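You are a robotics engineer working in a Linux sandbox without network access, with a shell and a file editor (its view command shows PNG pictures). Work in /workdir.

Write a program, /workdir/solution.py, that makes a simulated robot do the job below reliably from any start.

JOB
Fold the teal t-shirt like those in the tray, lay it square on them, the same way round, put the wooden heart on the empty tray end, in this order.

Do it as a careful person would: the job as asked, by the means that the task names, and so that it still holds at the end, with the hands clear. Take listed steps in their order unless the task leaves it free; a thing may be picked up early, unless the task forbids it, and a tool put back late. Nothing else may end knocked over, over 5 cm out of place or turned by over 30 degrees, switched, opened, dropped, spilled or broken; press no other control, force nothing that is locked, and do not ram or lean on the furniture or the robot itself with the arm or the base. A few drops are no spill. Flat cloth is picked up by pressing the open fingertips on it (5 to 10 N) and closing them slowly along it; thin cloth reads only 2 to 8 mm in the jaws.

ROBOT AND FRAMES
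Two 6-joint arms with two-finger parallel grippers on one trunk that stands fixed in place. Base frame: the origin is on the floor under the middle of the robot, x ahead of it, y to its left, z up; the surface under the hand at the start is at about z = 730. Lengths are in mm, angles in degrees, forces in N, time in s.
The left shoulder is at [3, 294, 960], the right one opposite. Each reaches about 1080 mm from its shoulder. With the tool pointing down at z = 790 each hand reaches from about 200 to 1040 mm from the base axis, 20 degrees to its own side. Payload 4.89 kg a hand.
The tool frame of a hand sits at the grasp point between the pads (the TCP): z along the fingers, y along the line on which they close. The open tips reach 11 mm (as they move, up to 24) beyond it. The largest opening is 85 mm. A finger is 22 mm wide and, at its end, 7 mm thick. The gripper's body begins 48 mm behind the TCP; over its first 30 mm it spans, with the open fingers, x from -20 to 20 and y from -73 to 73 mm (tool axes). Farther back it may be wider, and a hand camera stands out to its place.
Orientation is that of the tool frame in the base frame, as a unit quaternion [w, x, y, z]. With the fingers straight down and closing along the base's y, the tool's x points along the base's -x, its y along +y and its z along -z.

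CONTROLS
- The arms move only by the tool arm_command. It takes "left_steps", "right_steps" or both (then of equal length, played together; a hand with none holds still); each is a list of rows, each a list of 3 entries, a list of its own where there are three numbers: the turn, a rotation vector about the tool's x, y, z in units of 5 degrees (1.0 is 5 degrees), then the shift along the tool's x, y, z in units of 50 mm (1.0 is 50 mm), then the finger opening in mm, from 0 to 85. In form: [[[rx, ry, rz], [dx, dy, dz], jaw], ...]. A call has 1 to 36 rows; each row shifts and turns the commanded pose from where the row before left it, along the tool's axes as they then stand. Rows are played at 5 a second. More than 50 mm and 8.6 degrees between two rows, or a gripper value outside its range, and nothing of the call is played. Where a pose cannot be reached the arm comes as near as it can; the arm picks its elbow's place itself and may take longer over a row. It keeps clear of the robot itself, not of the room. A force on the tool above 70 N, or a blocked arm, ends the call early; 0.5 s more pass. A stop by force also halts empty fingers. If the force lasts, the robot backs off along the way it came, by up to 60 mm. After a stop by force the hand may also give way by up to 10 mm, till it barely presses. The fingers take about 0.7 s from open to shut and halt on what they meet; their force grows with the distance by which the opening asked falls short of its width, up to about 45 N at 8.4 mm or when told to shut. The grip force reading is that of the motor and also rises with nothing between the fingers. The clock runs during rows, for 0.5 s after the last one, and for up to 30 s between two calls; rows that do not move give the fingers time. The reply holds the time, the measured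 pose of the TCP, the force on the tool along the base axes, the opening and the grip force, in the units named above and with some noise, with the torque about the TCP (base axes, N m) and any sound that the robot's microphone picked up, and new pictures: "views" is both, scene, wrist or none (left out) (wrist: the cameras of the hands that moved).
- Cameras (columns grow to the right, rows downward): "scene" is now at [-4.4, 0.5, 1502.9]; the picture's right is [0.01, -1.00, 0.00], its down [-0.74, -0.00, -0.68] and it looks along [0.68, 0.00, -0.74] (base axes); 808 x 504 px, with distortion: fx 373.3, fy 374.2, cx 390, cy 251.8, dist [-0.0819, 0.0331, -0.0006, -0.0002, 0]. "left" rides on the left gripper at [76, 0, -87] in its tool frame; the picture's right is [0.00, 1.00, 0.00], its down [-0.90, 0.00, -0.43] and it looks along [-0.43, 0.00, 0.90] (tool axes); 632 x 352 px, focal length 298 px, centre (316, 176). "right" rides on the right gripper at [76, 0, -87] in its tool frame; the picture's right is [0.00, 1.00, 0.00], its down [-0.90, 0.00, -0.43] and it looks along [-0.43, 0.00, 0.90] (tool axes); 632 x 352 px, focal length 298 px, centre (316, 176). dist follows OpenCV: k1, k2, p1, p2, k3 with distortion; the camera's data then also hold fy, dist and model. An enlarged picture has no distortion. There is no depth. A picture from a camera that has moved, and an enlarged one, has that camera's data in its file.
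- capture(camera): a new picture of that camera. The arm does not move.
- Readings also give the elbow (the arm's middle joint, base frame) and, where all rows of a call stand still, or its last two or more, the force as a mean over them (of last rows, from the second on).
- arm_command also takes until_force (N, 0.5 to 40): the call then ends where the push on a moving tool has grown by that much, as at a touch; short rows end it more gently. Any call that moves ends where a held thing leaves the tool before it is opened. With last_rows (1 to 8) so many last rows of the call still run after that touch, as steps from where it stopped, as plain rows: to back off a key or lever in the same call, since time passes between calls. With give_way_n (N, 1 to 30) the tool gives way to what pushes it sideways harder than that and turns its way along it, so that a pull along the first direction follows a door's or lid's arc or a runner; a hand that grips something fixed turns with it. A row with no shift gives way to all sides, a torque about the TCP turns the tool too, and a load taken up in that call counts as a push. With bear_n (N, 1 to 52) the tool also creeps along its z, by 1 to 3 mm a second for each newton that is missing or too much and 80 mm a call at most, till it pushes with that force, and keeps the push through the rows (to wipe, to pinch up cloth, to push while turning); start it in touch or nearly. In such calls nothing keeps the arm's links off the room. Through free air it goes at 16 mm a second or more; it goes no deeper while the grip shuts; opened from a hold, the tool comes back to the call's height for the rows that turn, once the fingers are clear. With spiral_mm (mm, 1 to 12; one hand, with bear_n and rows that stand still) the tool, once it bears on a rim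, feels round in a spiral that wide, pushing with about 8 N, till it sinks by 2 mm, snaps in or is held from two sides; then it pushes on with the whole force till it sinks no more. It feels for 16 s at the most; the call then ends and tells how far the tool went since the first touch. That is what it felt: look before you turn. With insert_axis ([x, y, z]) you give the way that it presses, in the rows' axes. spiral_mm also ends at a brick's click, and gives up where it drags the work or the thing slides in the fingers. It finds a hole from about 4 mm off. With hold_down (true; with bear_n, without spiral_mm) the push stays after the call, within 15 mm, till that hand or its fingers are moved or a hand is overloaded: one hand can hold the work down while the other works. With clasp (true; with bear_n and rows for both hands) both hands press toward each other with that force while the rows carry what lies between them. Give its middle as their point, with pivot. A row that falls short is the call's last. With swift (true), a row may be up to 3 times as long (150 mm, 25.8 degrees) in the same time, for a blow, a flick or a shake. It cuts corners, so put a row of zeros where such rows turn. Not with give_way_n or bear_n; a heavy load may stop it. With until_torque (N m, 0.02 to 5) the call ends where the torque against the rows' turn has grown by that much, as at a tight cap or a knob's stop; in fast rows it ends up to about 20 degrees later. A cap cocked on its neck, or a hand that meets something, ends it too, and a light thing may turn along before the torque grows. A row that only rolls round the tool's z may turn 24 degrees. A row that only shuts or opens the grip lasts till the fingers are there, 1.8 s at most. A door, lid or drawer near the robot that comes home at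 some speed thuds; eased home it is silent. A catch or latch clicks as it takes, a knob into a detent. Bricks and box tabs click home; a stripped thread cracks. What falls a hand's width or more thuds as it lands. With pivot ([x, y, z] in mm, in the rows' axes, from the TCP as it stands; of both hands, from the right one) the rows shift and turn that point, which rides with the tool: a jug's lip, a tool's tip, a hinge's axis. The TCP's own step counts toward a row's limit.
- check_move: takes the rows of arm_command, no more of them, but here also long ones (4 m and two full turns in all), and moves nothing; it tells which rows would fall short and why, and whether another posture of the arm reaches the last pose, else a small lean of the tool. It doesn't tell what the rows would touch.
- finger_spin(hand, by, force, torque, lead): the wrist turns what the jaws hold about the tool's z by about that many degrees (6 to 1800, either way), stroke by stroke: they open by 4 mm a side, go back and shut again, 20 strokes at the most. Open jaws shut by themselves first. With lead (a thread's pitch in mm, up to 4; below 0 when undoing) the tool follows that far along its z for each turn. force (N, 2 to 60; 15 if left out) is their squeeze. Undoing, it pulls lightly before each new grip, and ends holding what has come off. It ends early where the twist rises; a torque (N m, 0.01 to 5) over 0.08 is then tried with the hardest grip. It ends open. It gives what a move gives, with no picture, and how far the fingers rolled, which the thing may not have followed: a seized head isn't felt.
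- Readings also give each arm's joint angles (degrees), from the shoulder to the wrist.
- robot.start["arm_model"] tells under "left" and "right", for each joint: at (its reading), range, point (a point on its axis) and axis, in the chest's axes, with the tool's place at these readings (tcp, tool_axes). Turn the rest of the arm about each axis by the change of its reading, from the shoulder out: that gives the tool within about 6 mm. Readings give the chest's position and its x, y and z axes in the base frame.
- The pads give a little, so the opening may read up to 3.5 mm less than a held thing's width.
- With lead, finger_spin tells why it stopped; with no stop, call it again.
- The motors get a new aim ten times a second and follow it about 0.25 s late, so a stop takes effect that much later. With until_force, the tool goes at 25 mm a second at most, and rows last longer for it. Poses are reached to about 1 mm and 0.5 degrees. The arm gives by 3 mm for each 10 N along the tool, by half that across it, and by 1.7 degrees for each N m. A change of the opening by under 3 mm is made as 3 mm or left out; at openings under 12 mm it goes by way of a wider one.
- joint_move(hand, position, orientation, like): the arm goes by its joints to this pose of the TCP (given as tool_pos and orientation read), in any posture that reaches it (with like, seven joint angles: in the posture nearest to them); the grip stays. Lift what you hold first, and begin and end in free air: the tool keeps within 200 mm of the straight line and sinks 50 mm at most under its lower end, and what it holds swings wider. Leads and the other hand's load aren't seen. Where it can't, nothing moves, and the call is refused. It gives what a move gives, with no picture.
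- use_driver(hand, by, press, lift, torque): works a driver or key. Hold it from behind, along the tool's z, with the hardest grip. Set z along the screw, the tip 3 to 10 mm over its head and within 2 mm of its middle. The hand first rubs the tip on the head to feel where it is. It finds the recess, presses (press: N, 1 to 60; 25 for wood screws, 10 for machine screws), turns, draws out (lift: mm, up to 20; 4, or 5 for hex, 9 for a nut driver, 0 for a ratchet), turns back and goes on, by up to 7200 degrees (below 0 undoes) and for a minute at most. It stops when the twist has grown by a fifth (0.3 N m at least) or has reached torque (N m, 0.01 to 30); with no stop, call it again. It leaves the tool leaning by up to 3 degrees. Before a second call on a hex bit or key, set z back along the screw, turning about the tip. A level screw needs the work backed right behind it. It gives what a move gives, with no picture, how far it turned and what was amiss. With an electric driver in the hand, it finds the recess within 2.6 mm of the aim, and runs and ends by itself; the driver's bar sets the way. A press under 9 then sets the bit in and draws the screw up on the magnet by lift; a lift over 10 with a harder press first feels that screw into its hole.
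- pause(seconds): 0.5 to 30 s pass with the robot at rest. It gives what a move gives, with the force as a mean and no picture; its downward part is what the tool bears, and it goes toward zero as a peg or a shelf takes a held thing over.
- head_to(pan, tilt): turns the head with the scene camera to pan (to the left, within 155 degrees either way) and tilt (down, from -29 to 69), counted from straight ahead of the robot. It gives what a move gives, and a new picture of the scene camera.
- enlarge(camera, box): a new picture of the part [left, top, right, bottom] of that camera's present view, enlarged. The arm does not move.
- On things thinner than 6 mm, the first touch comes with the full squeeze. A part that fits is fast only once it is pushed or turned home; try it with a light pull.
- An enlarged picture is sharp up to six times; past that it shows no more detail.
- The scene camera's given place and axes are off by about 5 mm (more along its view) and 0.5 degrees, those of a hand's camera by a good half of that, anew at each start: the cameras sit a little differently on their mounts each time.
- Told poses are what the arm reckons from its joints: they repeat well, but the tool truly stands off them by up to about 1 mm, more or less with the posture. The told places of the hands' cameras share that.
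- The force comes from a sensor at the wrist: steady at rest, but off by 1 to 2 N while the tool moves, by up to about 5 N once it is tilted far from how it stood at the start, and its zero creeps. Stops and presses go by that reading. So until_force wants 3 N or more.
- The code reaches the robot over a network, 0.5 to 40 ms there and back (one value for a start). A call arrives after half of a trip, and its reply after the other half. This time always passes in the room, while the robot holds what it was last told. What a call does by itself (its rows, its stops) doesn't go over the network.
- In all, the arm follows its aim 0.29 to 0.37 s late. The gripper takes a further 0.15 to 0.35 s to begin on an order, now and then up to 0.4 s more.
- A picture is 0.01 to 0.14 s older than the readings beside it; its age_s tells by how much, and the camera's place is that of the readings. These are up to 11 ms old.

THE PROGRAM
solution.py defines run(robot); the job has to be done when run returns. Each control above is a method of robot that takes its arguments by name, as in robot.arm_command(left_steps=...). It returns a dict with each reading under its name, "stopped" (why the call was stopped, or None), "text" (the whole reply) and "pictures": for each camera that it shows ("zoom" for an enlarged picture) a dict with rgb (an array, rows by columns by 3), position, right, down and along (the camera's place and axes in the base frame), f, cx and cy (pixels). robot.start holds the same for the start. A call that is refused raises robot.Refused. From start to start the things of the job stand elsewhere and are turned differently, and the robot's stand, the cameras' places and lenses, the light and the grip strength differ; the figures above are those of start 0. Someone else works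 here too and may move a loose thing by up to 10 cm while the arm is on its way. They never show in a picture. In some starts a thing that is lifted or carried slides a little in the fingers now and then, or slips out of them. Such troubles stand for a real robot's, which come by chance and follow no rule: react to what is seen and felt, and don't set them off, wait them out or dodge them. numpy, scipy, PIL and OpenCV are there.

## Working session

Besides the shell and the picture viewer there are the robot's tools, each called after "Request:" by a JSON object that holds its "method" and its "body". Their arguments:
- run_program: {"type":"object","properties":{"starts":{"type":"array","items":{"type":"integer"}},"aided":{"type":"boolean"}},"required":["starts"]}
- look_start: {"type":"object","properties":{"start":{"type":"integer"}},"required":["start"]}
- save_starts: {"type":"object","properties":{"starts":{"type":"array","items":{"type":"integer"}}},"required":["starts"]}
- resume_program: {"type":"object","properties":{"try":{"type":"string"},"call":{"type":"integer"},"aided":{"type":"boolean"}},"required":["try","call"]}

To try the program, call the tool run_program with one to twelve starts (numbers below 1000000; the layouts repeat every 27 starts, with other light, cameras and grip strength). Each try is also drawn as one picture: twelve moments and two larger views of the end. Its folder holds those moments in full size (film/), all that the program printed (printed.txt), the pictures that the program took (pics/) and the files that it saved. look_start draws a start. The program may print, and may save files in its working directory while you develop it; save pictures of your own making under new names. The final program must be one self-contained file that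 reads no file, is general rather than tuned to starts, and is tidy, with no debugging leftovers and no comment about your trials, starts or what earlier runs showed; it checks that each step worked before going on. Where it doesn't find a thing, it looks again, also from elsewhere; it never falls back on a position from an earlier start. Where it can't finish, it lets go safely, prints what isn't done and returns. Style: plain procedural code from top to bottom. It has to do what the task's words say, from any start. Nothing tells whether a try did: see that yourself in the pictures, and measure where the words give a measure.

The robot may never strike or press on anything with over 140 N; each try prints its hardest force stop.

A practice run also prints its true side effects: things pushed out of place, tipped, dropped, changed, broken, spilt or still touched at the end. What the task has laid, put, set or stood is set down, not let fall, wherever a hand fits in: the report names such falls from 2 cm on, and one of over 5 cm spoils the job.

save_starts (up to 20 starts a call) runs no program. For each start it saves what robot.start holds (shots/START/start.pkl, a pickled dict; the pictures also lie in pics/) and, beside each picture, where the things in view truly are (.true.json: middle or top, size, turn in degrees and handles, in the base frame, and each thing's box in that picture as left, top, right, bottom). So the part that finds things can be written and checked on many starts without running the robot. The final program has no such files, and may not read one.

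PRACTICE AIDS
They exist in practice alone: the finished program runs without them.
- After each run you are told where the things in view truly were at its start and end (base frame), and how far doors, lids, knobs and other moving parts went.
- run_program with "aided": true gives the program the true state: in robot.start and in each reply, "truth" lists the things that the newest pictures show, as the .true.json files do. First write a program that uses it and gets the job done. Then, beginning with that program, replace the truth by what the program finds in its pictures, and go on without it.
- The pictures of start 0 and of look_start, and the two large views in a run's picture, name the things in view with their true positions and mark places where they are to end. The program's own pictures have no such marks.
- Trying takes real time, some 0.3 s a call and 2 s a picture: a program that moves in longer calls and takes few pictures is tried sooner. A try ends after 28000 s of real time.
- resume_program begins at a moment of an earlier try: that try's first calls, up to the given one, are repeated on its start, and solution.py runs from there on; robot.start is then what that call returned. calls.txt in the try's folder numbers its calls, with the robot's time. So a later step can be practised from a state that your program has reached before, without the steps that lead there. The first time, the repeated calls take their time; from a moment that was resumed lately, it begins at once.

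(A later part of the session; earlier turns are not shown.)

View /workdir/runs/003_start0/film.png

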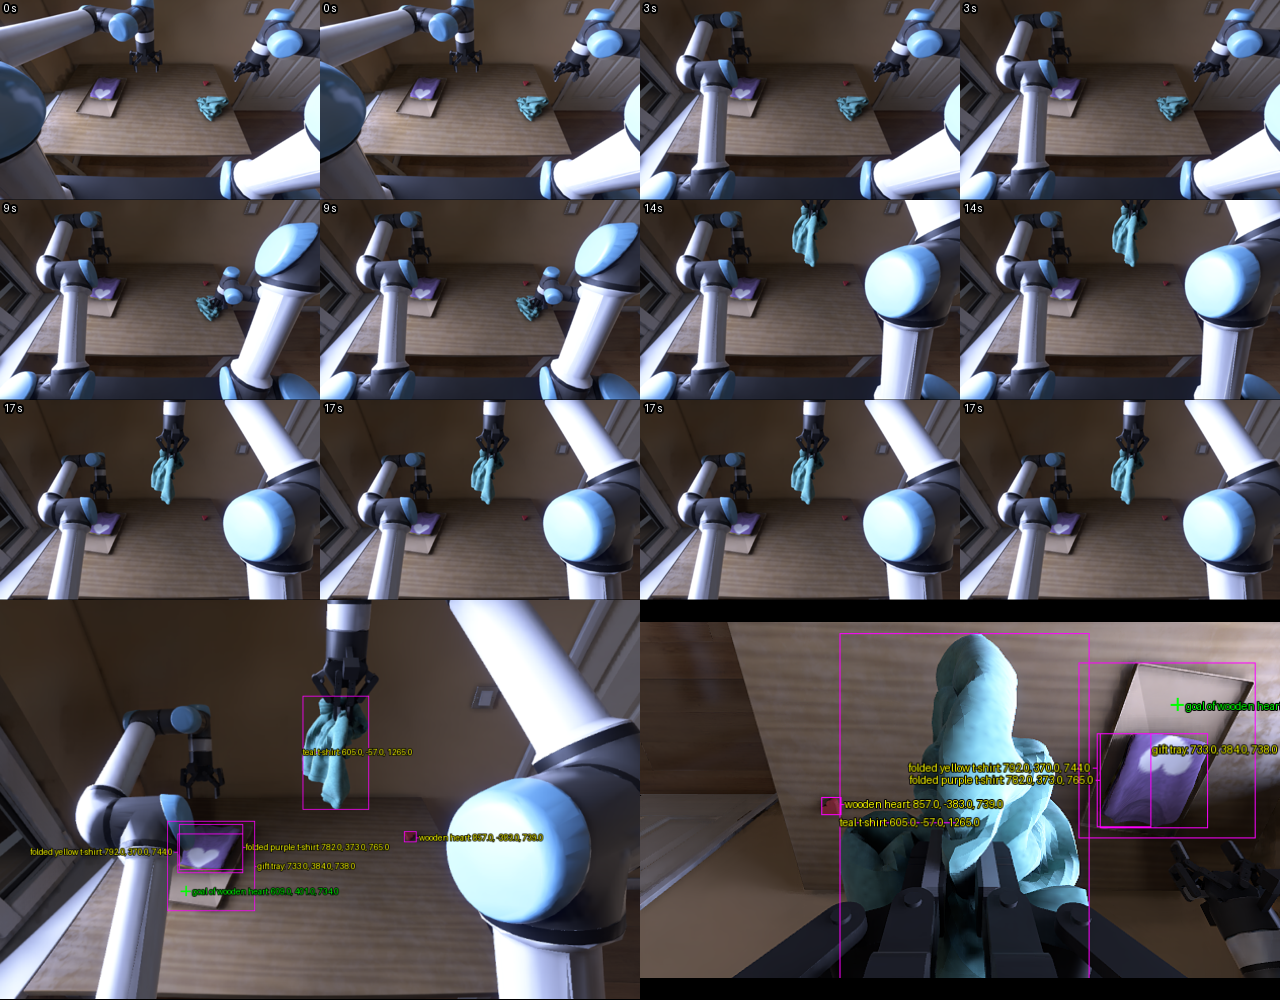

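```bash
cd /workdir/runs/003_start0/pics; python3 -c "
import cv2,numpy as np
ims=[cv2.imread(f) for f in ['001_left.png','002_zoom.png','003_zoom.png','008_scene.png']]
print([i.shape for i in ims])
o=np.zeros((1010,1450,3),np.uint8)
for i,(x,y) in zip(ims,[(0,0),(810,0),(810,505),(0,505)]): o[y:y+i.shape[0],x:x+i.shape[1]]=i
cv2.imwrite('/workdir/tmp/a.png',o)"
```

```text
[(352, 632, 3), (352, 632, 3), (507, 808, 3), (504, 808, 3)]Traceback (most recent call last):
  File "<string>", line 6, in <module>
    for i,(x,y) in zip(ims,[(0,0),(810,0),(810,505),(0,505)]): o[y:y+i.shape[0],x:x+i.shape[1]]=i
                                                               ~^^^^^^^^^^^^^^^^^^^^^^^^^^^^^^^
ValueError: could not broadcast input array from shape (507,808,3) into shape (505,640,3)
```

View /workdir/tmp/a.png

```text
The path /workdir/tmp/a.png does not exist. Please provide a valid path.
```

```bash
cd /workdir; cat > mont.py <<'E'
#!/usr/bin/env python3
"""mont.py out cols width files... : tile pictures"""
import sys,cv2,numpy as np,os
def mont(ims,cols,w,labels=None):
    t=[]
    for k,i in enumerate(ims):
        s=w/i.shape[1]; i=cv2.resize(i,(w,int(round(i.shape[0]*s))),interpolation=cv2.INTER_AREA if s<1 else cv2.INTER_CUBIC)
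        if labels: cv2.putText(i,labels[k],(4,16),0,.5,(0,255,255),1)
        t.append(i)
    rows=[]
    for r in range(0,len(t),cols):
        g=t[r:r+cols]; h=max(i.shape[0] for i in g); o=np.zeros((h,w*cols,3),np.uint8)
        for k,i in enumerate(g): o[:i.shape[0],k*w:(k+1)*w]=i
        rows.append(o)
    return np.vstack(rows)
if __name__=='__main__':
    fs=sys.argv[4:]
    cv2.imwrite(sys.argv[1],mont([cv2.imread(f) for f in fs],int(sys.argv[2]),int(sys.argv[3]),[(f.split('/')[-3][:12]+' ' if f.count('/')>2 else '')+os.path.basename(f)[:-4] for f in fs]))
E
cd runs/003_start0/pics; python3 /workdir/mont.py /workdir/tmp/a.png 2 760 001_left.png 002_zoom.png 003_zoom.png 008_scene.png
```

```text
(no output)
```

View /workdir/tmp/a.png

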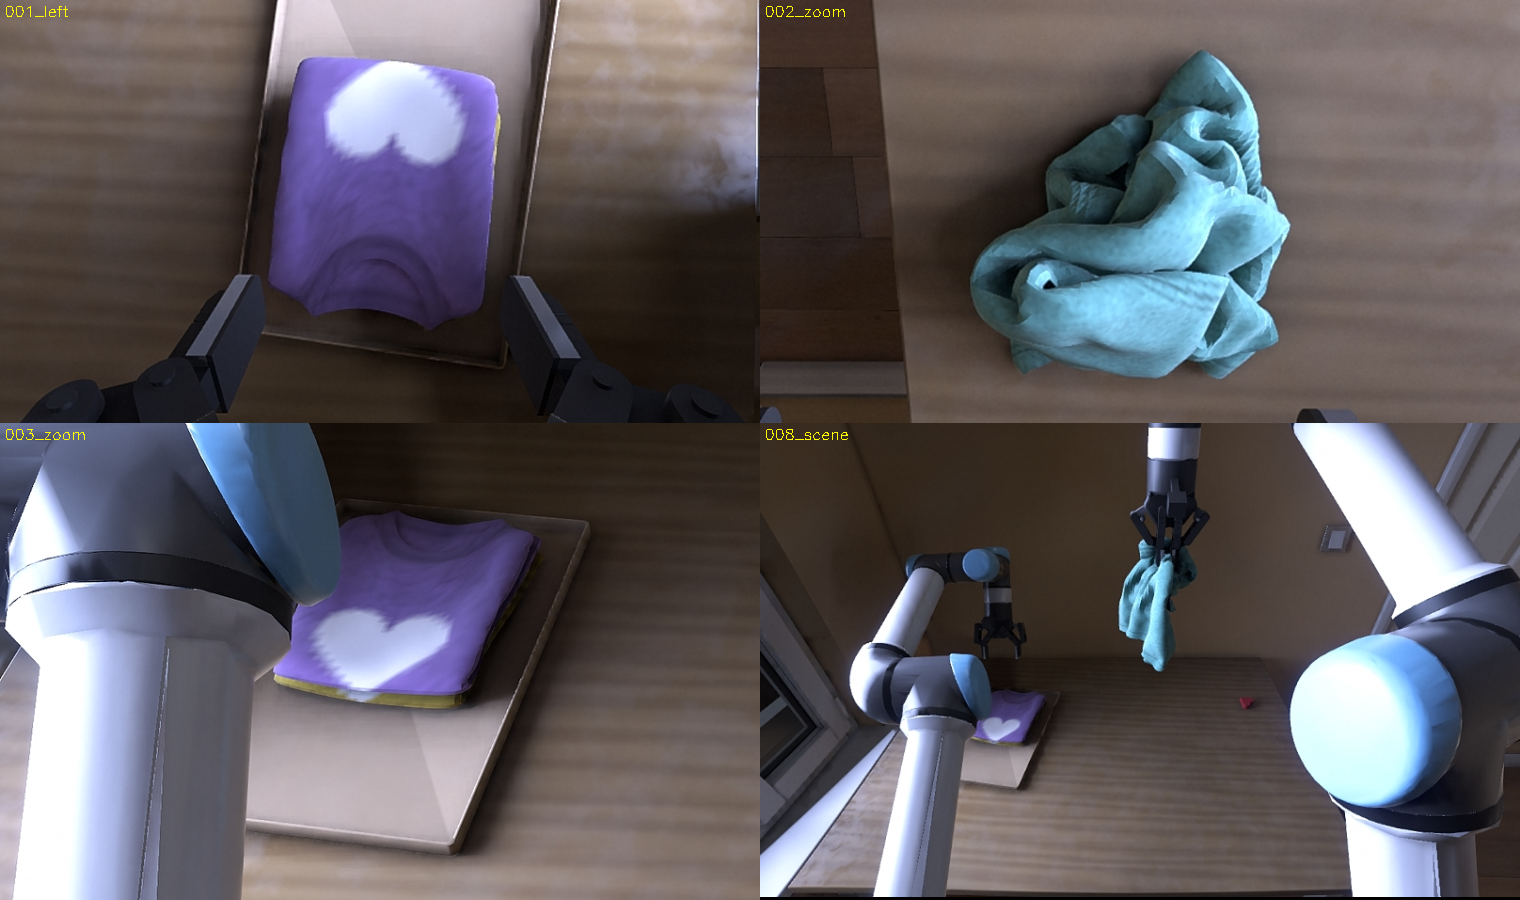

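```bash
cd /workdir; cat > lib.py <<'E'
import time, os, re, json, pickle, numpy as np, cv2
from scipy.spatial.transform import Rotation as Rot, Slerp
np.set_printoptions(suppress=True,precision=1,linewidth=200)
S={}
A=lambda *v: np.array(v[0] if len(v)==1 else v,float)
def Rq(q): return Rot.from_quat([q[1],q[2],q[3],q[0]])
def frame(z,y):
    z=A(z)/np.linalg.norm(z); y=A(y)-z*np.dot(y,z); y/=np.linalg.norm(y)
    return Rot.from_matrix(np.column_stack([np.cross(y,z),y,z]))
def down(yaw=0,tilt=0,toward=0):
    R=Rot.from_euler('z',yaw,degrees=True)*Rq([0,0,1,0])
    t=np.radians(toward)
    return Rot.from_rotvec(np.radians(tilt)*A(np.sin(t),-np.cos(t),0))*R
def init(robot):
    S.clear(); S['robot']=robot; S['r']=robot.start; S['t0']=time.time()
    S['jaw']={h:(0 if robot.start[h+'_gripper_force']>8 else robot.start[h+'_gripper_width']) for h in('left','right')}
    S['truth']=robot.start.get('truth')
    m=re.search(r'start(\d+)',os.getcwd()); return int(m.group(1)) if m else -1
def call(name,tag='',**kw):
    r=getattr(S['robot'],name)(**kw)
    if 'left_tool_pos' in r: S['r']=r
    if r.get('truth'): S['truth']=r['truth']
    q=S['r']; S['n']=S.get('n',0)+1
    print(f"#{S['n']} {name} {tag} t={q['time']} real={time.time()-S['t0']:.0f} stop={r['stopped']}", *[f"| {h[0]} {q[h+'_tool_pos']} F{q[h+'_force']} w{q[h+'_gripper_width']} g{q[h+'_gripper_force']}" for h in('left','right')],flush=True)
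    ex=[l for l in r['text'].split('\n') if not re.match(r'(left|right|chest|head|time)',l)]
    if ex: print('    ',ex)
    return r
def shirt():
    for t in S['truth'] or []:
        if t['name'].startswith('teal'): return t
def pos(h): return A(S['r'][h+'_tool_pos'])
def ori(h): return Rq(S['r'][h+'_orientation'])
def move(left=None,right=None,step=48,turn=8.3,tag='',hold=0,**kw):
    """each hand: list of (pos|None, Rot|None, jaw|None); step may be a list per leg"""
    W={h:w for h,w in(('left',left),('right',right)) if w}
    nleg=max(len(w) for w in W.values())
    cur={h:(pos(h),ori(h),S['jaw'][h]) for h in W}; rows={h:[] for h in W}
    for k in range(nleg):
        st=step[k] if isinstance(step,list) else step
        nx={}
        for h,w in W.items():
            g=(list(w[k])+[None]*3)[:3] if k<len(w) else [None]*3
            nx[h]=tuple(c if v is None else v for c,v in zip(cur[h],g))
        n=int(max(max(1,np.ceil(np.linalg.norm(A(nx[h][0])-cur[h][0])/st),np.ceil(np.degrees((cur[h][1].inv()*nx[h][1]).magnitude())/turn)) for h in W))
        for h in W:
            d=(A(nx[h][0])-cur[h][0])/n; rv=(cur[h][1].inv()*nx[h][1]).as_rotvec()/n; R=cur[h][1]
            for i in range(n):
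                rows[h].append([list(np.degrees(rv)/5),list(R.inv().apply(d)/50),float(nx[h][2])]); R=R*Rot.from_rotvec(rv)
            cur[h]=(A(nx[h][0]),nx[h][1],nx[h][2])
    for h in W:
        rows[h]+=[[[0,0,0],[0,0,0],float(cur[h][2])]]*hold; S['jaw'][h]=cur[h][2]
    N=len(next(iter(rows.values())))
    views=kw.pop('views','none')
    for i in range(0,N,36):
        r=call('arm_command',tag,views=views if i+36>=N else 'none',**{h+'_steps':rows[h][i:i+36] for h in W},**kw)
    return r
def fast(**kw): return move(step=kw.pop('step',100),turn=kw.pop('turn',18),swift=True,**kw)
def still(hands,jaws,tag='',**kw):
    for h in hands: S['jaw'][h]=jaws[-1]
    return call('arm_command',tag,views=kw.pop('views','none'),**{h+'_steps':[[[0,0,0],[0,0,0],float(j)] for j in jaws] for h in hands},**kw)
def look(cam='scene'):
    r=call('capture',camera=cam); print('    truth',shirt()); return r['pictures'][cam]
E
cat > solution.py <<'E'
import sys; sys.path.insert(0,'/workdir')
from lib import *
def run(robot):
    st=init(robot); v=st//27
    c=A(shirt()['own_corners'][0]); m=A(shirt()['centre'])
    u=(m-c)[:2]; u/=np.linalg.norm(u); p=c[:2]+u*12
    yaw=np.degrees(np.arctan2(u[1],u[0]))
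    R=down(yaw)
    fast(right=[([*p,850],R,50)],left=[([450,400,1100],down(0),85)],views='wrist')
    move(right=[([*p,760],)])
    still(['right'],[50,50,50,40,30,20,10,0,0],bear_n=7,views='wrist')
    move(right=[([*p,950],),([560,-100,1300],down(yaw)),],views='scene')
    print(shirt())
    move(right=[([600,0,1400],frame([.6,.8,-.3],[-.8,.6,0]))],hold=2)
    call('head_to',pan=0,tilt=32); print(shirt())
    if v==0:
        c=A(shirt()['own_corners'][1]); m=A(shirt()['centre'])
        z=A(.3,-1,0); z/=np.linalg.norm(z); RL=frame(z,[-1,0,0])
        g=c+A(0,0,10)
        fast(left=[(g-z*180,RL,85)],views='both')
        move(left=[(g,)],views='both'); print(shirt())
        still(['left'],[0],views='both')
        move(left=[([600,170,1300],frame([.6,-.3,-.6],[0,-1,0]))],right=[([600,-150,1300],frame([.6,.3,-.6],[-1,0,0]))],views='both',hold=3); print(shirt())
    else:
        call('head_to',pan=0,tilt=50)
        move(right=[([550,180,1330],),([550,-380,780],down(yaw))],views='both')
        still(['right'],[60])
        fast(right=[([550,-380,900],),([450,-500,1100],down(0))],views='both'); print(shirt())
        call('enlarge',camera='scene',box=[250,170,600,390])
E
```

```text
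(no output)
```

Request:
{"method": "run_program", "body": {"starts": [0,27], "aided": true}}

```text
start 0: the program ran to its end; ended at 27 s after 10 calls; force stops 0; side effects: kid tee is still touched; picture: runs/004_start0/film.png
truly, at the start (base frame, mm): teal t-shirt middle [612.0, -378.0, 763.0], its own corners (two of the hem, then the upper outer ends) [[533.0, -326.0, 732.0], [709.0, -305.0, 735.0], [680.0, -374.0, 731.0], [590.0, -381.0, 731.0]], the middle of its top edge [677.0, -396.0, 732.0], 18% lying open; wooden heart middle [857.0, -383.0, 739.0], turned 137.0 degrees; empty tray end top [609.0, 401.0, 734.0], turned -98.0 degrees
truly, at the end (base frame, mm): teal t-shirt middle [632.0, 32.0, 1244.0], its own corners (two of the hem, then the upper outer ends) [[620.0, -143.0, 1269.0], [586.0, 167.0, 1300.0], [645.0, 143.0, 1083.0], [605.0, 162.0, 1297.0]], the middle of its top edge [622.0, 113.0, 1136.0], 15% lying open; wooden heart middle [857.0, -383.0, 739.0], turned 137.0 degrees; empty tray end top [609.0, 401.0, 734.0], turned -98.0 degrees
.0, 759.3] F[0.0, 0.5, 6.1] w7.8 g30.9
#4 arm_command  t=9.8 real=47 stop=None | l [449.8, 399.7, 1099.8] F[0.2, 0.2, 0.3] w85.1 g0.1 | r [559.4, -103.6, 1298.9] F[-0.6, 0.0, -0.6] w7.0 g29.4
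{'name': 'teal t-shirt', 'centre': [590.0, -114.0, 1133.0], 'corners': [[525.0, -109.0, 1278.0], [577.0, -184.0, 991.0], [661.0, -123.0, 976.0], [595.0, -29.0, 1097.0]], 'top_z': 1303.0, 'own_corners': [[545.0, -92.0, 1272.0], [560.0, -63.0, 1073.0], [591.0, -120.0, 933.0], [591.0, -59.0, 1083.0]], 'lies_open': 0.11, 'neck': [567.0, -146.0, 997.0]}
#5 arm_command  t=13.6 real=68 stop=None | l [449.9, 399.6, 1099.7] F[-0.4, 0.3, 0.1] w85.1 g0.0 | r [601.2, -0.7, 1399.8] F[-1.5, 0.3, 0.3] w6.3 g26.8
#6 head_to  t=14.8 real=74 stop=None | l [449.9, 399.6, 1099.7] F[-0.1, 0.3, -0.2] w85.1 g0.1 | r [601.1, -0.8, 1399.9] F[-1.5, 0.5, 0.4] w6.3 g26.8
{'name': 'teal t-shirt', 'centre': [641.0, 37.0, 1276.0], 'corners': [[579.0, 100.0, 1234.0], [636.0, -26.0, 1145.0], [710.0, -18.0, 1128.0], [645.0, 125.0, 1248.0]], 'top_z': 1431.0, 'own_corners': [[614.0, 17.0, 1374.0], [589.0, 54.0, 1208.0], [659.0, 19.0, 1082.0], [603.0, 76.0, 1227.0]], 'lies_open': 0.1, 'neck': [670.0, -9.0, 1144.0]}
#7 arm_command  t=17.2 real=86 stop=None | l [538.1, 226.8, 1218.4] F[-0.2, -1.0, -1.7] w85.1 g0.0 | r [600.9, -0.7, 1399.9] F[-1.4, 0.3, 0.2] w6.3 g26.5
#8 arm_command  t=18.6 real=93 stop=None | l [588.2, 53.9, 1218.3] F[0.2, -0.5, -1.2] w85.1 g0.0 | r [601.4, -0.2, 1399.7] F[-1.4, 0.4, -0.2] w6.3 g26.7
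{'name': 'teal t-shirt', 'centre': [640.0, 30.0, 1276.0], 'corners': [[576.0, 101.0, 1234.0], [622.0, -28.0, 1177.0], [710.0, -22.0, 1129.0], [646.0, 111.0, 1243.0]], 'top_z': 1432.0, 'own_corners': [[614.0, 18.0, 1374.0], [582.0, 54.0, 1208.0], [663.0, -3.0, 1084.0], [607.0, 57.0, 1223.0]], 'lies_open': 0.11, 'neck': [670.0, -18.0, 1146.0]}
#9 arm_command  t=24.3 real=122 stop=None | l [588.0, 53.9, 1218.2] F[0.5, -0.8, -1.4] w3.7 g13.1 | r [601.4, -0.2, 1399.7] F[-2.0, 0.5, 0.3] w6.3 g26.6
#10 arm_command  t=27.3 real=141 stop=None | l [598.8, 162.3, 1297.1] F[0.9, -23.3, -2.4] w3.3 g44.2 | r [600.4, -143.7, 1300.2] F[-0.6, 22.1, 0.4] w5.9 g23.6
{'name': 'teal t-shirt', 'centre': [632.0, 32.0, 1244.0], 'corners': [[588.0, 171.0, 1311.0], [606.0, -156.0, 1289.0], [635.0, -161.0, 1276.0], [657.0, 150.0, 1101.0]], 'top_z': 1339.0, 'own_corners': [[620.0, -143.0, 1269.0], [586.0, 167.0, 1300.0], [645.0, 143.0, 1083.0], [605.0, 162.0, 1297.0]], 'lies_open': 0.15, 'neck': [622.0, 113.0, 1136.0]}

start 27: the program ran to its end; ended at 24 s after 11 calls; force stops 0; side effects: none; picture: runs/004_start27/film.png
truly, at the start (base frame, mm): teal t-shirt middle [612.0, -379.0, 763.0], its own corners (two of the hem, then the upper outer ends) [[533.0, -326.0, 732.0], [709.0, -305.0, 735.0], [680.0, -374.0, 731.0], [590.0, -381.0, 731.0]], the middle of its top edge [677.0, -396.0, 732.0], 18% lying open; wooden heart middle [857.0, -383.0, 739.0], turned 137.0 degrees; empty tray end top [609.0, 401.0, 734.0], turned -98.0 degrees; folded purple t-shirt middle [782.0, 373.0, 765.0], turned -97.0 degrees; gift tray middle [733.0, 384.0, 738.0], turned -98.0 degrees; folded yellow t-shirt middle [792.0, 369.0, 744.0], turned -99.0 degrees
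truly, at the end (base frame, mm): teal t-shirt middle [599.0, -247.0, 750.0], its own corners (two of the hem, then the upper outer ends) [[541.0, -372.0, 741.0], [525.0, -234.0, 732.0], [612.0, -108.0, 731.0], [554.0, -221.0, 731.0]], the middle of its top edge [640.0, -171.0, 735.0], 29% lying open; wooden heart middle [857.0, -383.0, 739.0], turned 137.0 degrees; empty tray end top [609.0, 401.0, 734.0], turned -98.0 degrees
9] F[0.2, -0.5, 1.3] w50.3 g0.2
#3 arm_command  t=6.5 real=30 stop=None | l [449.5, 400.0, 1099.6] F[0.1, -0.7, 0.0] w85.3 g0.2 | r [543.0, -333.7, 758.3] F[0.5, -0.4, 7.1] w8.5 g33.4
#4 arm_command  t=9.8 real=53 stop=None | l [449.7, 399.9, 1099.5] F[-0.1, -0.2, -0.1] w85.3 g0.0 | r [563.2, -100.5, 1297.5] F[0.3, -0.4, -0.8] w8.2 g34.0
{'name': 'teal t-shirt', 'centre': [594.0, -112.0, 1124.0], 'corners': [[531.0, -146.0, 1023.0], [604.0, -175.0, 962.0], [654.0, -81.0, 963.0], [575.0, -23.0, 1087.0]], 'top_z': 1301.0, 'own_corners': [[550.0, -90.0, 1277.0], [556.0, -71.0, 1067.0], [593.0, -124.0, 922.0], [581.0, -68.0, 1068.0]], 'lies_open': 0.1, 'neck': [578.0, -149.0, 987.0]}
#5 arm_command  t=13.6 real=74 stop=None | l [449.7, 399.9, 1099.5] F[0.1, -0.4, 0.3] w85.3 g0.0 | r [600.6, -0.1, 1400.0] F[1.1, -3.0, -1.4] w7.1 g31.8
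#6 head_to  t=14.8 real=80 stop=None | l [449.6, 399.9, 1099.6] F[0.2, -0.3, 0.1] w85.3 g0.2 | r [600.5, -0.1, 1400.0] F[1.0, -3.1, -1.3] w7.1 g31.3
{'name': 'teal t-shirt', 'centre': [642.0, 38.0, 1272.0], 'corners': [[561.0, 70.0, 1225.0], [656.0, -37.0, 1163.0], [718.0, 25.0, 1123.0], [653.0, 108.0, 1119.0]], 'top_z': 1429.0, 'own_corners': [[609.0, 13.0, 1378.0], [589.0, 27.0, 1208.0], [671.0, 34.0, 1077.0], [602.0, 47.0, 1214.0]], 'lies_open': 0.11, 'neck': [684.0, 6.0, 1143.0]}
#7 head_to  t=16.1 real=85 stop=None | l [449.6, 399.9, 1099.6] F[0.2, -0.3, 0.2] w85.3 g0.1 | r [600.5, -0.1, 1400.0] F[1.0, -2.9, -1.2] w7.1 g31.2
#8 arm_command  t=21.1 real=112 stop=None | l [449.6, 399.9, 1099.6] F[0.2, -0.4, 0.2] w85.3 g0.0 | r [551.5, -380.3, 780.7] F[-0.3, 0.6, 0.4] w6.8 g29.4
#9 arm_command  t=22.8 real=120 stop=None | l [449.6, 399.9, 1099.6] F[0.1, -0.6, 0.3] w85.3 g0.1 | r [551.7, -380.3, 779.8] F[-0.6, -0.4, 0.3] w60.5 g0.0
#10 arm_command  t=24.4 real=126 stop=None | l [450.0, 399.6, 1099.6] F[-0.2, -0.1, 0.4] w85.3 g0.1 | r [450.9, -498.3, 1101.0] F[0.1, 0.0, -0.2] w60.5 g0.1
{'name': 'teal t-shirt', 'centre': [599.0, -247.0, 750.0], 'corners': [[524.0, -398.0, 734.0], [587.0, -408.0, 743.0], [665.0, -68.0, 749.0], [646.0, -66.0, 752.0]], 'top_z': 783.0, 'own_corners': [[541.0, -372.0, 741.0], [525.0, -234.0, 732.0], [612.0, -108.0, 731.0], [554.0, -221.0, 731.0]], 'lies_open': 0.29, 'neck': [640.0, -171.0, 735.0]}
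#11 enlarge  t=24.4 real=126 stop=None | l [450.0, 399.6, 1099.6] F[-0.2, -0.1, 0.4] w85.3 g0.1 | r [450.9, -498.3, 1101.0] F[0.1, 0.0, -0.2] w60.5 g0.1
     ['2.23 times; it has an f, cx and cy of its own']
```

```bash
cd /workdir; cat runs/00[45]*/printed.txt | cut -c1-420
```

```text
#1 arm_command  t=1.6 real=2 stop=None | l [449.9, 399.8, 1099.5] F[-0.4, -0.4, 1.1] w85.1 g0.0 | r [543.1, -332.7, 850.3] F[0.3, -0.4, 0.1] w50.3 g0.1
#2 arm_command  t=2.7 real=5 stop=None | l [449.7, 399.7, 1099.7] F[0.2, -0.2, 0.3] w85.1 g0.1 | r [543.5, -332.7, 760.3] F[-0.3, -0.1, 1.6] w50.3 g0.3
#3 arm_command  t=6.5 real=26 stop=None | l [449.8, 399.7, 1099.7] F[0.1, 0.3, 0.1] w85.1 g0.1 | r [544.0, -332.0, 759.3] F[0.0, 0.5, 6.1] w7.8 g30.9
#4 arm_command  t=9.8 real=47 stop=None | l [449.8, 399.7, 1099.8] F[0.2, 0.2, 0.3] w85.1 g0.1 | r [559.4, -103.6, 1298.9] F[-0.6, 0.0, -0.6] w7.0 g29.4
{'name': 'teal t-shirt', 'centre': [590.0, -114.0, 1133.0], 'corners': [[525.0, -109.0, 1278.0], [577.0, -184.0, 991.0], [661.0, -123.0, 976.0], [595.0, -29.0, 1097.0]], 'top_z': 1303.0, 'own_corners': [[545.0, -92.0, 1272.0], [560.0, -63.0, 1073.0], [591.0, -120.0, 933.0], [591.0, -59.0, 1083.0]], 'lies_open': 0.11, 'neck': [567.0, -146.0, 997.0]}
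#5 arm_command  t=13.6 real=68 stop=None | l [449.9, 399.6, 1099.7] F[-0.4, 0.3, 0.1] w85.1 g0.0 | r [601.2, -0.7, 1399.8] F[-1.5, 0.3, 0.3] w6.3 g26.8
#6 head_to  t=14.8 real=74 stop=None | l [449.9, 399.6, 1099.7] F[-0.1, 0.3, -0.2] w85.1 g0.1 | r [601.1, -0.8, 1399.9] F[-1.5, 0.5, 0.4] w6.3 g26.8
{'name': 'teal t-shirt', 'centre': [641.0, 37.0, 1276.0], 'corners': [[579.0, 100.0, 1234.0], [636.0, -26.0, 1145.0], [710.0, -18.0, 1128.0], [645.0, 125.0, 1248.0]], 'top_z': 1431.0, 'own_corners': [[614.0, 17.0, 1374.0], [589.0, 54.0, 1208.0], [659.0, 19.0, 1082.0], [603.0, 76.0, 1227.0]], 'lies_open': 0.1, 'neck': [670.0, -9.0, 1144.0]}
#7 arm_command  t=17.2 real=86 stop=None | l [538.1, 226.8, 1218.4] F[-0.2, -1.0, -1.7] w85.1 g0.0 | r [600.9, -0.7, 1399.9] F[-1.4, 0.3, 0.2] w6.3 g26.5
#8 arm_command  t=18.6 real=93 stop=None | l [588.2, 53.9, 1218.3] F[0.2, -0.5, -1.2] w85.1 g0.0 | r [601.4, -0.2, 1399.7] F[-1.4, 0.4, -0.2] w6.3 g26.7
{'name': 'teal t-shirt', 'centre': [640.0, 30.0, 1276.0], 'corners': [[576.0, 101.0, 1234.0], [622.0, -28.0, 1177.0], [710.0, -22.0, 1129.0], [646.0, 111.0, 1243.0]], 'top_z': 1432.0, 'own_corners': [[614.0, 18.0, 1374.0], [582.0, 54.0, 1208.0], [663.0, -3.0, 1084.0], [607.0, 57.0, 1223.0]], 'lies_open': 0.11, 'neck': [670.0, -18.0, 1146.0]}
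#9 arm_command  t=24.3 real=122 stop=None | l [588.0, 53.9, 1218.2] F[0.5, -0.8, -1.4] w3.7 g13.1 | r [601.4, -0.2, 1399.7] F[-2.0, 0.5, 0.3] w6.3 g26.6
#10 arm_command  t=27.3 real=141 stop=None | l [598.8, 162.3, 1297.1] F[0.9, -23.3, -2.4] w3.3 g44.2 | r [600.4, -143.7, 1300.2] F[-0.6, 22.1, 0.4] w5.9 g23.6
{'name': 'teal t-shirt', 'centre': [632.0, 32.0, 1244.0], 'corners': [[588.0, 171.0, 1311.0], [606.0, -156.0, 1289.0], [635.0, -161.0, 1276.0], [657.0, 150.0, 1101.0]], 'top_z': 1339.0, 'own_corners': [[620.0, -143.0, 1269.0], [586.0, 167.0, 1300.0], [645.0, 143.0, 1083.0], [605.0, 162.0, 1297.0]], 'lies_open': 0.15, 'neck': [622.0, 113.0, 1136.0]}
#1 arm_command  t=1.8 real=2 stop=None | l [449.9, 399.8, 1099.8] F[0.3, -0.3, 0.1] w85.3 g0.0 | r [543.0, -332.3, 850.7] F[0.0, -0.5, 0.4] w50.3 g0.2
#2 arm_command  t=2.9 real=5 stop=None | l [449.5, 400.0, 1099.6] F[0.1, -0.2, -0.3] w85.3 g0.2 | r [542.3, -333.3, 759.9] F[0.2, -0.5, 1.3] w50.3 g0.2
#3 arm_command  t=6.5 real=30 stop=None | l [449.5, 400.0, 1099.6] F[0.1, -0.7, 0.0] w85.3 g0.2 | r [543.0, -333.7, 758.3] F[0.5, -0.4, 7.1] w8.5 g33.4
#4 arm_command  t=9.8 real=53 stop=None | l [449.7, 399.9, 1099.5] F[-0.1, -0.2, -0.1] w85.3 g0.0 | r [563.2, -100.5, 1297.5] F[0.3, -0.4, -0.8] w8.2 g34.0
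{'name': 'teal t-shirt', 'centre': [594.0, -112.0, 1124.0], 'corners': [[531.0, -146.0, 1023.0], [604.0, -175.0, 962.0], [654.0, -81.0, 963.0], [575.0, -23.0, 1087.0]], 'top_z': 1301.0, 'own_corners': [[550.0, -90.0, 1277.0], [556.0, -71.0, 1067.0], [593.0, -124.0, 922.0], [581.0, -68.0, 1068.0]], 'lies_open': 0.1, 'neck': [578.0, -149.0, 987.0]}
#5 arm_command  t=13.6 real=74 stop=None | l [449.7, 399.9, 1099.5] F[0.1, -0.4, 0.3] w85.3 g0.0 | r [600.6, -0.1, 1400.0] F[1.1, -3.0, -1.4] w7.1 g31.8
#6 head_to  t=14.8 real=80 stop=None | l [449.6, 399.9, 1099.6] F[0.2, -0.3, 0.1] w85.3 g0.2 | r [600.5, -0.1, 1400.0] F[1.0, -3.1, -1.3] w7.1 g31.3
{'name': 'teal t-shirt', 'centre': [642.0, 38.0, 1272.0], 'corners': [[561.0, 70.0, 1225.0], [656.0, -37.0, 1163.0], [718.0, 25.0, 1123.0], [653.0, 108.0, 1119.0]], 'top_z': 1429.0, 'own_corners': [[609.0, 13.0, 1378.0], [589.0, 27.0, 1208.0], [671.0, 34.0, 1077.0], [602.0, 47.0, 1214.0]], 'lies_open': 0.11, 'neck': [684.0, 6.0, 1143.0]}
#7 head_to  t=16.1 real=85 stop=None | l [449.6, 399.9, 1099.6] F[0.2, -0.3, 0.2] w85.3 g0.1 | r [600.5, -0.1, 1400.0] F[1.0, -2.9, -1.2] w7.1 g31.2
#8 arm_command  t=21.1 real=112 stop=None | l [449.6, 399.9, 1099.6] F[0.2, -0.4, 0.2] w85.3 g0.0 | r [551.5, -380.3, 780.7] F[-0.3, 0.6, 0.4] w6.8 g29.4
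#9 arm_command  t=22.8 real=120 stop=None | l [449.6, 399.9, 1099.6] F[0.1, -0.6, 0.3] w85.3 g0.1 | r [551.7, -380.3, 779.8] F[-0.6, -0.4, 0.3] w60.5 g0.0
#10 arm_command  t=24.4 real=126 stop=None | l [450.0, 399.6, 1099.6] F[-0.2, -0.1, 0.4] w85.3 g0.1 | r [450.9, -498.3, 1101.0] F[0.1, 0.0, -0.2] w60.5 g0.1
{'name': 'teal t-shirt', 'centre': [599.0, -247.0, 750.0], 'corners': [[524.0, -398.0, 734.0], [587.0, -408.0, 743.0], [665.0, -68.0, 749.0], [646.0, -66.0, 752.0]], 'top_z': 783.0, 'own_corners': [[541.0, -372.0, 741.0], [525.0, -234.0, 732.0], [612.0, -108.0, 731.0], [554.0, -221.0, 731.0]], 'lies_open': 0.29, 'neck': [640.0, -171.0, 735.0]}
#11 enlarge  t=24.4 real=126 stop=None | l [450.0, 399.6, 1099.6] F[-0.2, -0.1, 0.4] w85.3 g0.1 | r [450.9, -498.3, 1101.0] F[0.1, 0.0, -0.2] w60.5 g0.1
     ['2.23 times; it has an f, cx and cy of its own']
```

```bash
cd /workdir/runs; ls 004_start0/pics 004_start27/pics | grep png | tr '\n' ' '; python3 ../mont.py ../tmp/a.png 3 640 004_start0/pics/{001_right,003_right,006_scene,007_left,008_left,010_scene,010_left}.png 004_start27/pics/{010_scene,011_zoom}.png
```

```text
000_left.png 000_right.png 000_scene.png 001_left.png 001_right.png 003_right.png 005_scene.png 007_scene.png 008_left.png 008_scene.png 009_left.png 009_scene.png 010_left.png 010_scene.png 011_left.png 011_right.png 011_scene.png 000_left.png 000_right.png 000_scene.png 001_left.png 001_right.png 003_right.png 005_scene.png 007_scene.png 008_scene.png 009_right.png 009_scene.png 011_right.png 011_scene.png 012_zoom.png [ WARN:0@0.025] global loadsave.cpp:275 findDecoder imread_('004_start0/pics/006_scene.png'): can't open/read file: check file path/integrity
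[ WARN:0@0.025] global loadsave.cpp:275 findDecoder imread_('004_start0/pics/007_left.png'): can't open/read file: check file path/integrity
[ WARN:0@0.048] global loadsave.cpp:275 findDecoder imread_('004_start27/pics/010_scene.png'): can't open/read file: check file path/integrity
[ WARN:0@0.048] global loadsave.cpp:275 findDecoder imread_('004_start27/pics/011_zoom.png'): can't open/read file: check file path/integrity
Traceback (most recent call last):
  File "/workdir/runs/../mont.py", line 18, in <module>
    cv2.imwrite(sys.argv[1],mont([cv2.imread(f) for f in fs],int(sys.argv[2]),int(sys.argv[3]),[(f.split('/')[-3][:12]+' ' if f.count('/')>2 else '')+os.path.basename(f)[:-4] for f in fs]))
                            ~~~~^^^^^^^^^^^^^^^^^^^^^^^^^^^^^^^^^^^^^^^^^^^^^^^^^^^^^^^^^^^^^^^^^^^^^^^^^^^^^^^^^^^^^^^^^^^^^^^^^^^^^^^^^^^^^^^^^^^^^^^^^^^^^^^^^^^^^^^^^^^^^^^^^^^^^^^^^^^^
  File "/workdir/runs/../mont.py", line 7, in mont
    s=w/i.shape[1]; i=cv2.resize(i,(w,int(round(i.shape[0]*s))),interpolation=cv2.INTER_AREA if s<1 else cv2.INTER_CUBIC)
        ^^^^^^^
AttributeError: 'NoneType' object has no attribute 'shape'
```

View /workdir/tmp/a.png

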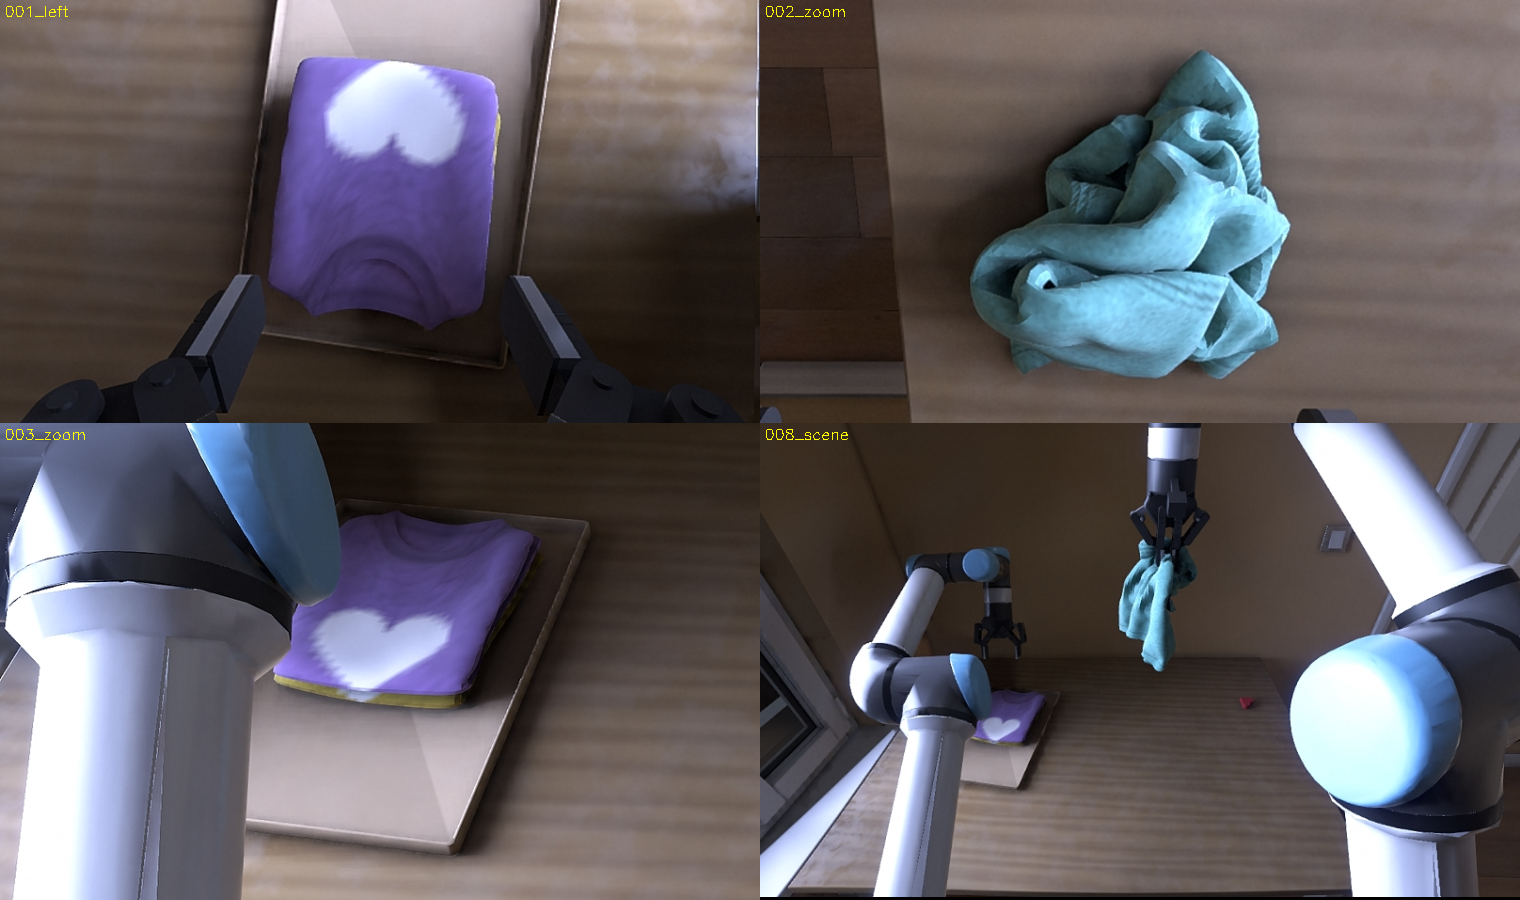

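```bash
cd /workdir/runs; cat 004_start0/calls.txt | tr '\n' ';'; python3 ../mont.py ../tmp/a.png 3 640 004_start0/pics/{001_right,003_right,007_scene,008_left,009_left,011_scene,011_left}.png 004_start27/pics/{011_scene,012_zoom}.png
```

```text
1 1.6 s arm_command;2 2.7 s arm_command;3 6.5 s arm_command;4 9.8 s arm_command;5 13.6 s arm_command;6 14.8 s head_to;7 17.2 s arm_command;8 18.6 s arm_command;9 24.3 s arm_command;10 27.3 s arm_command;
```

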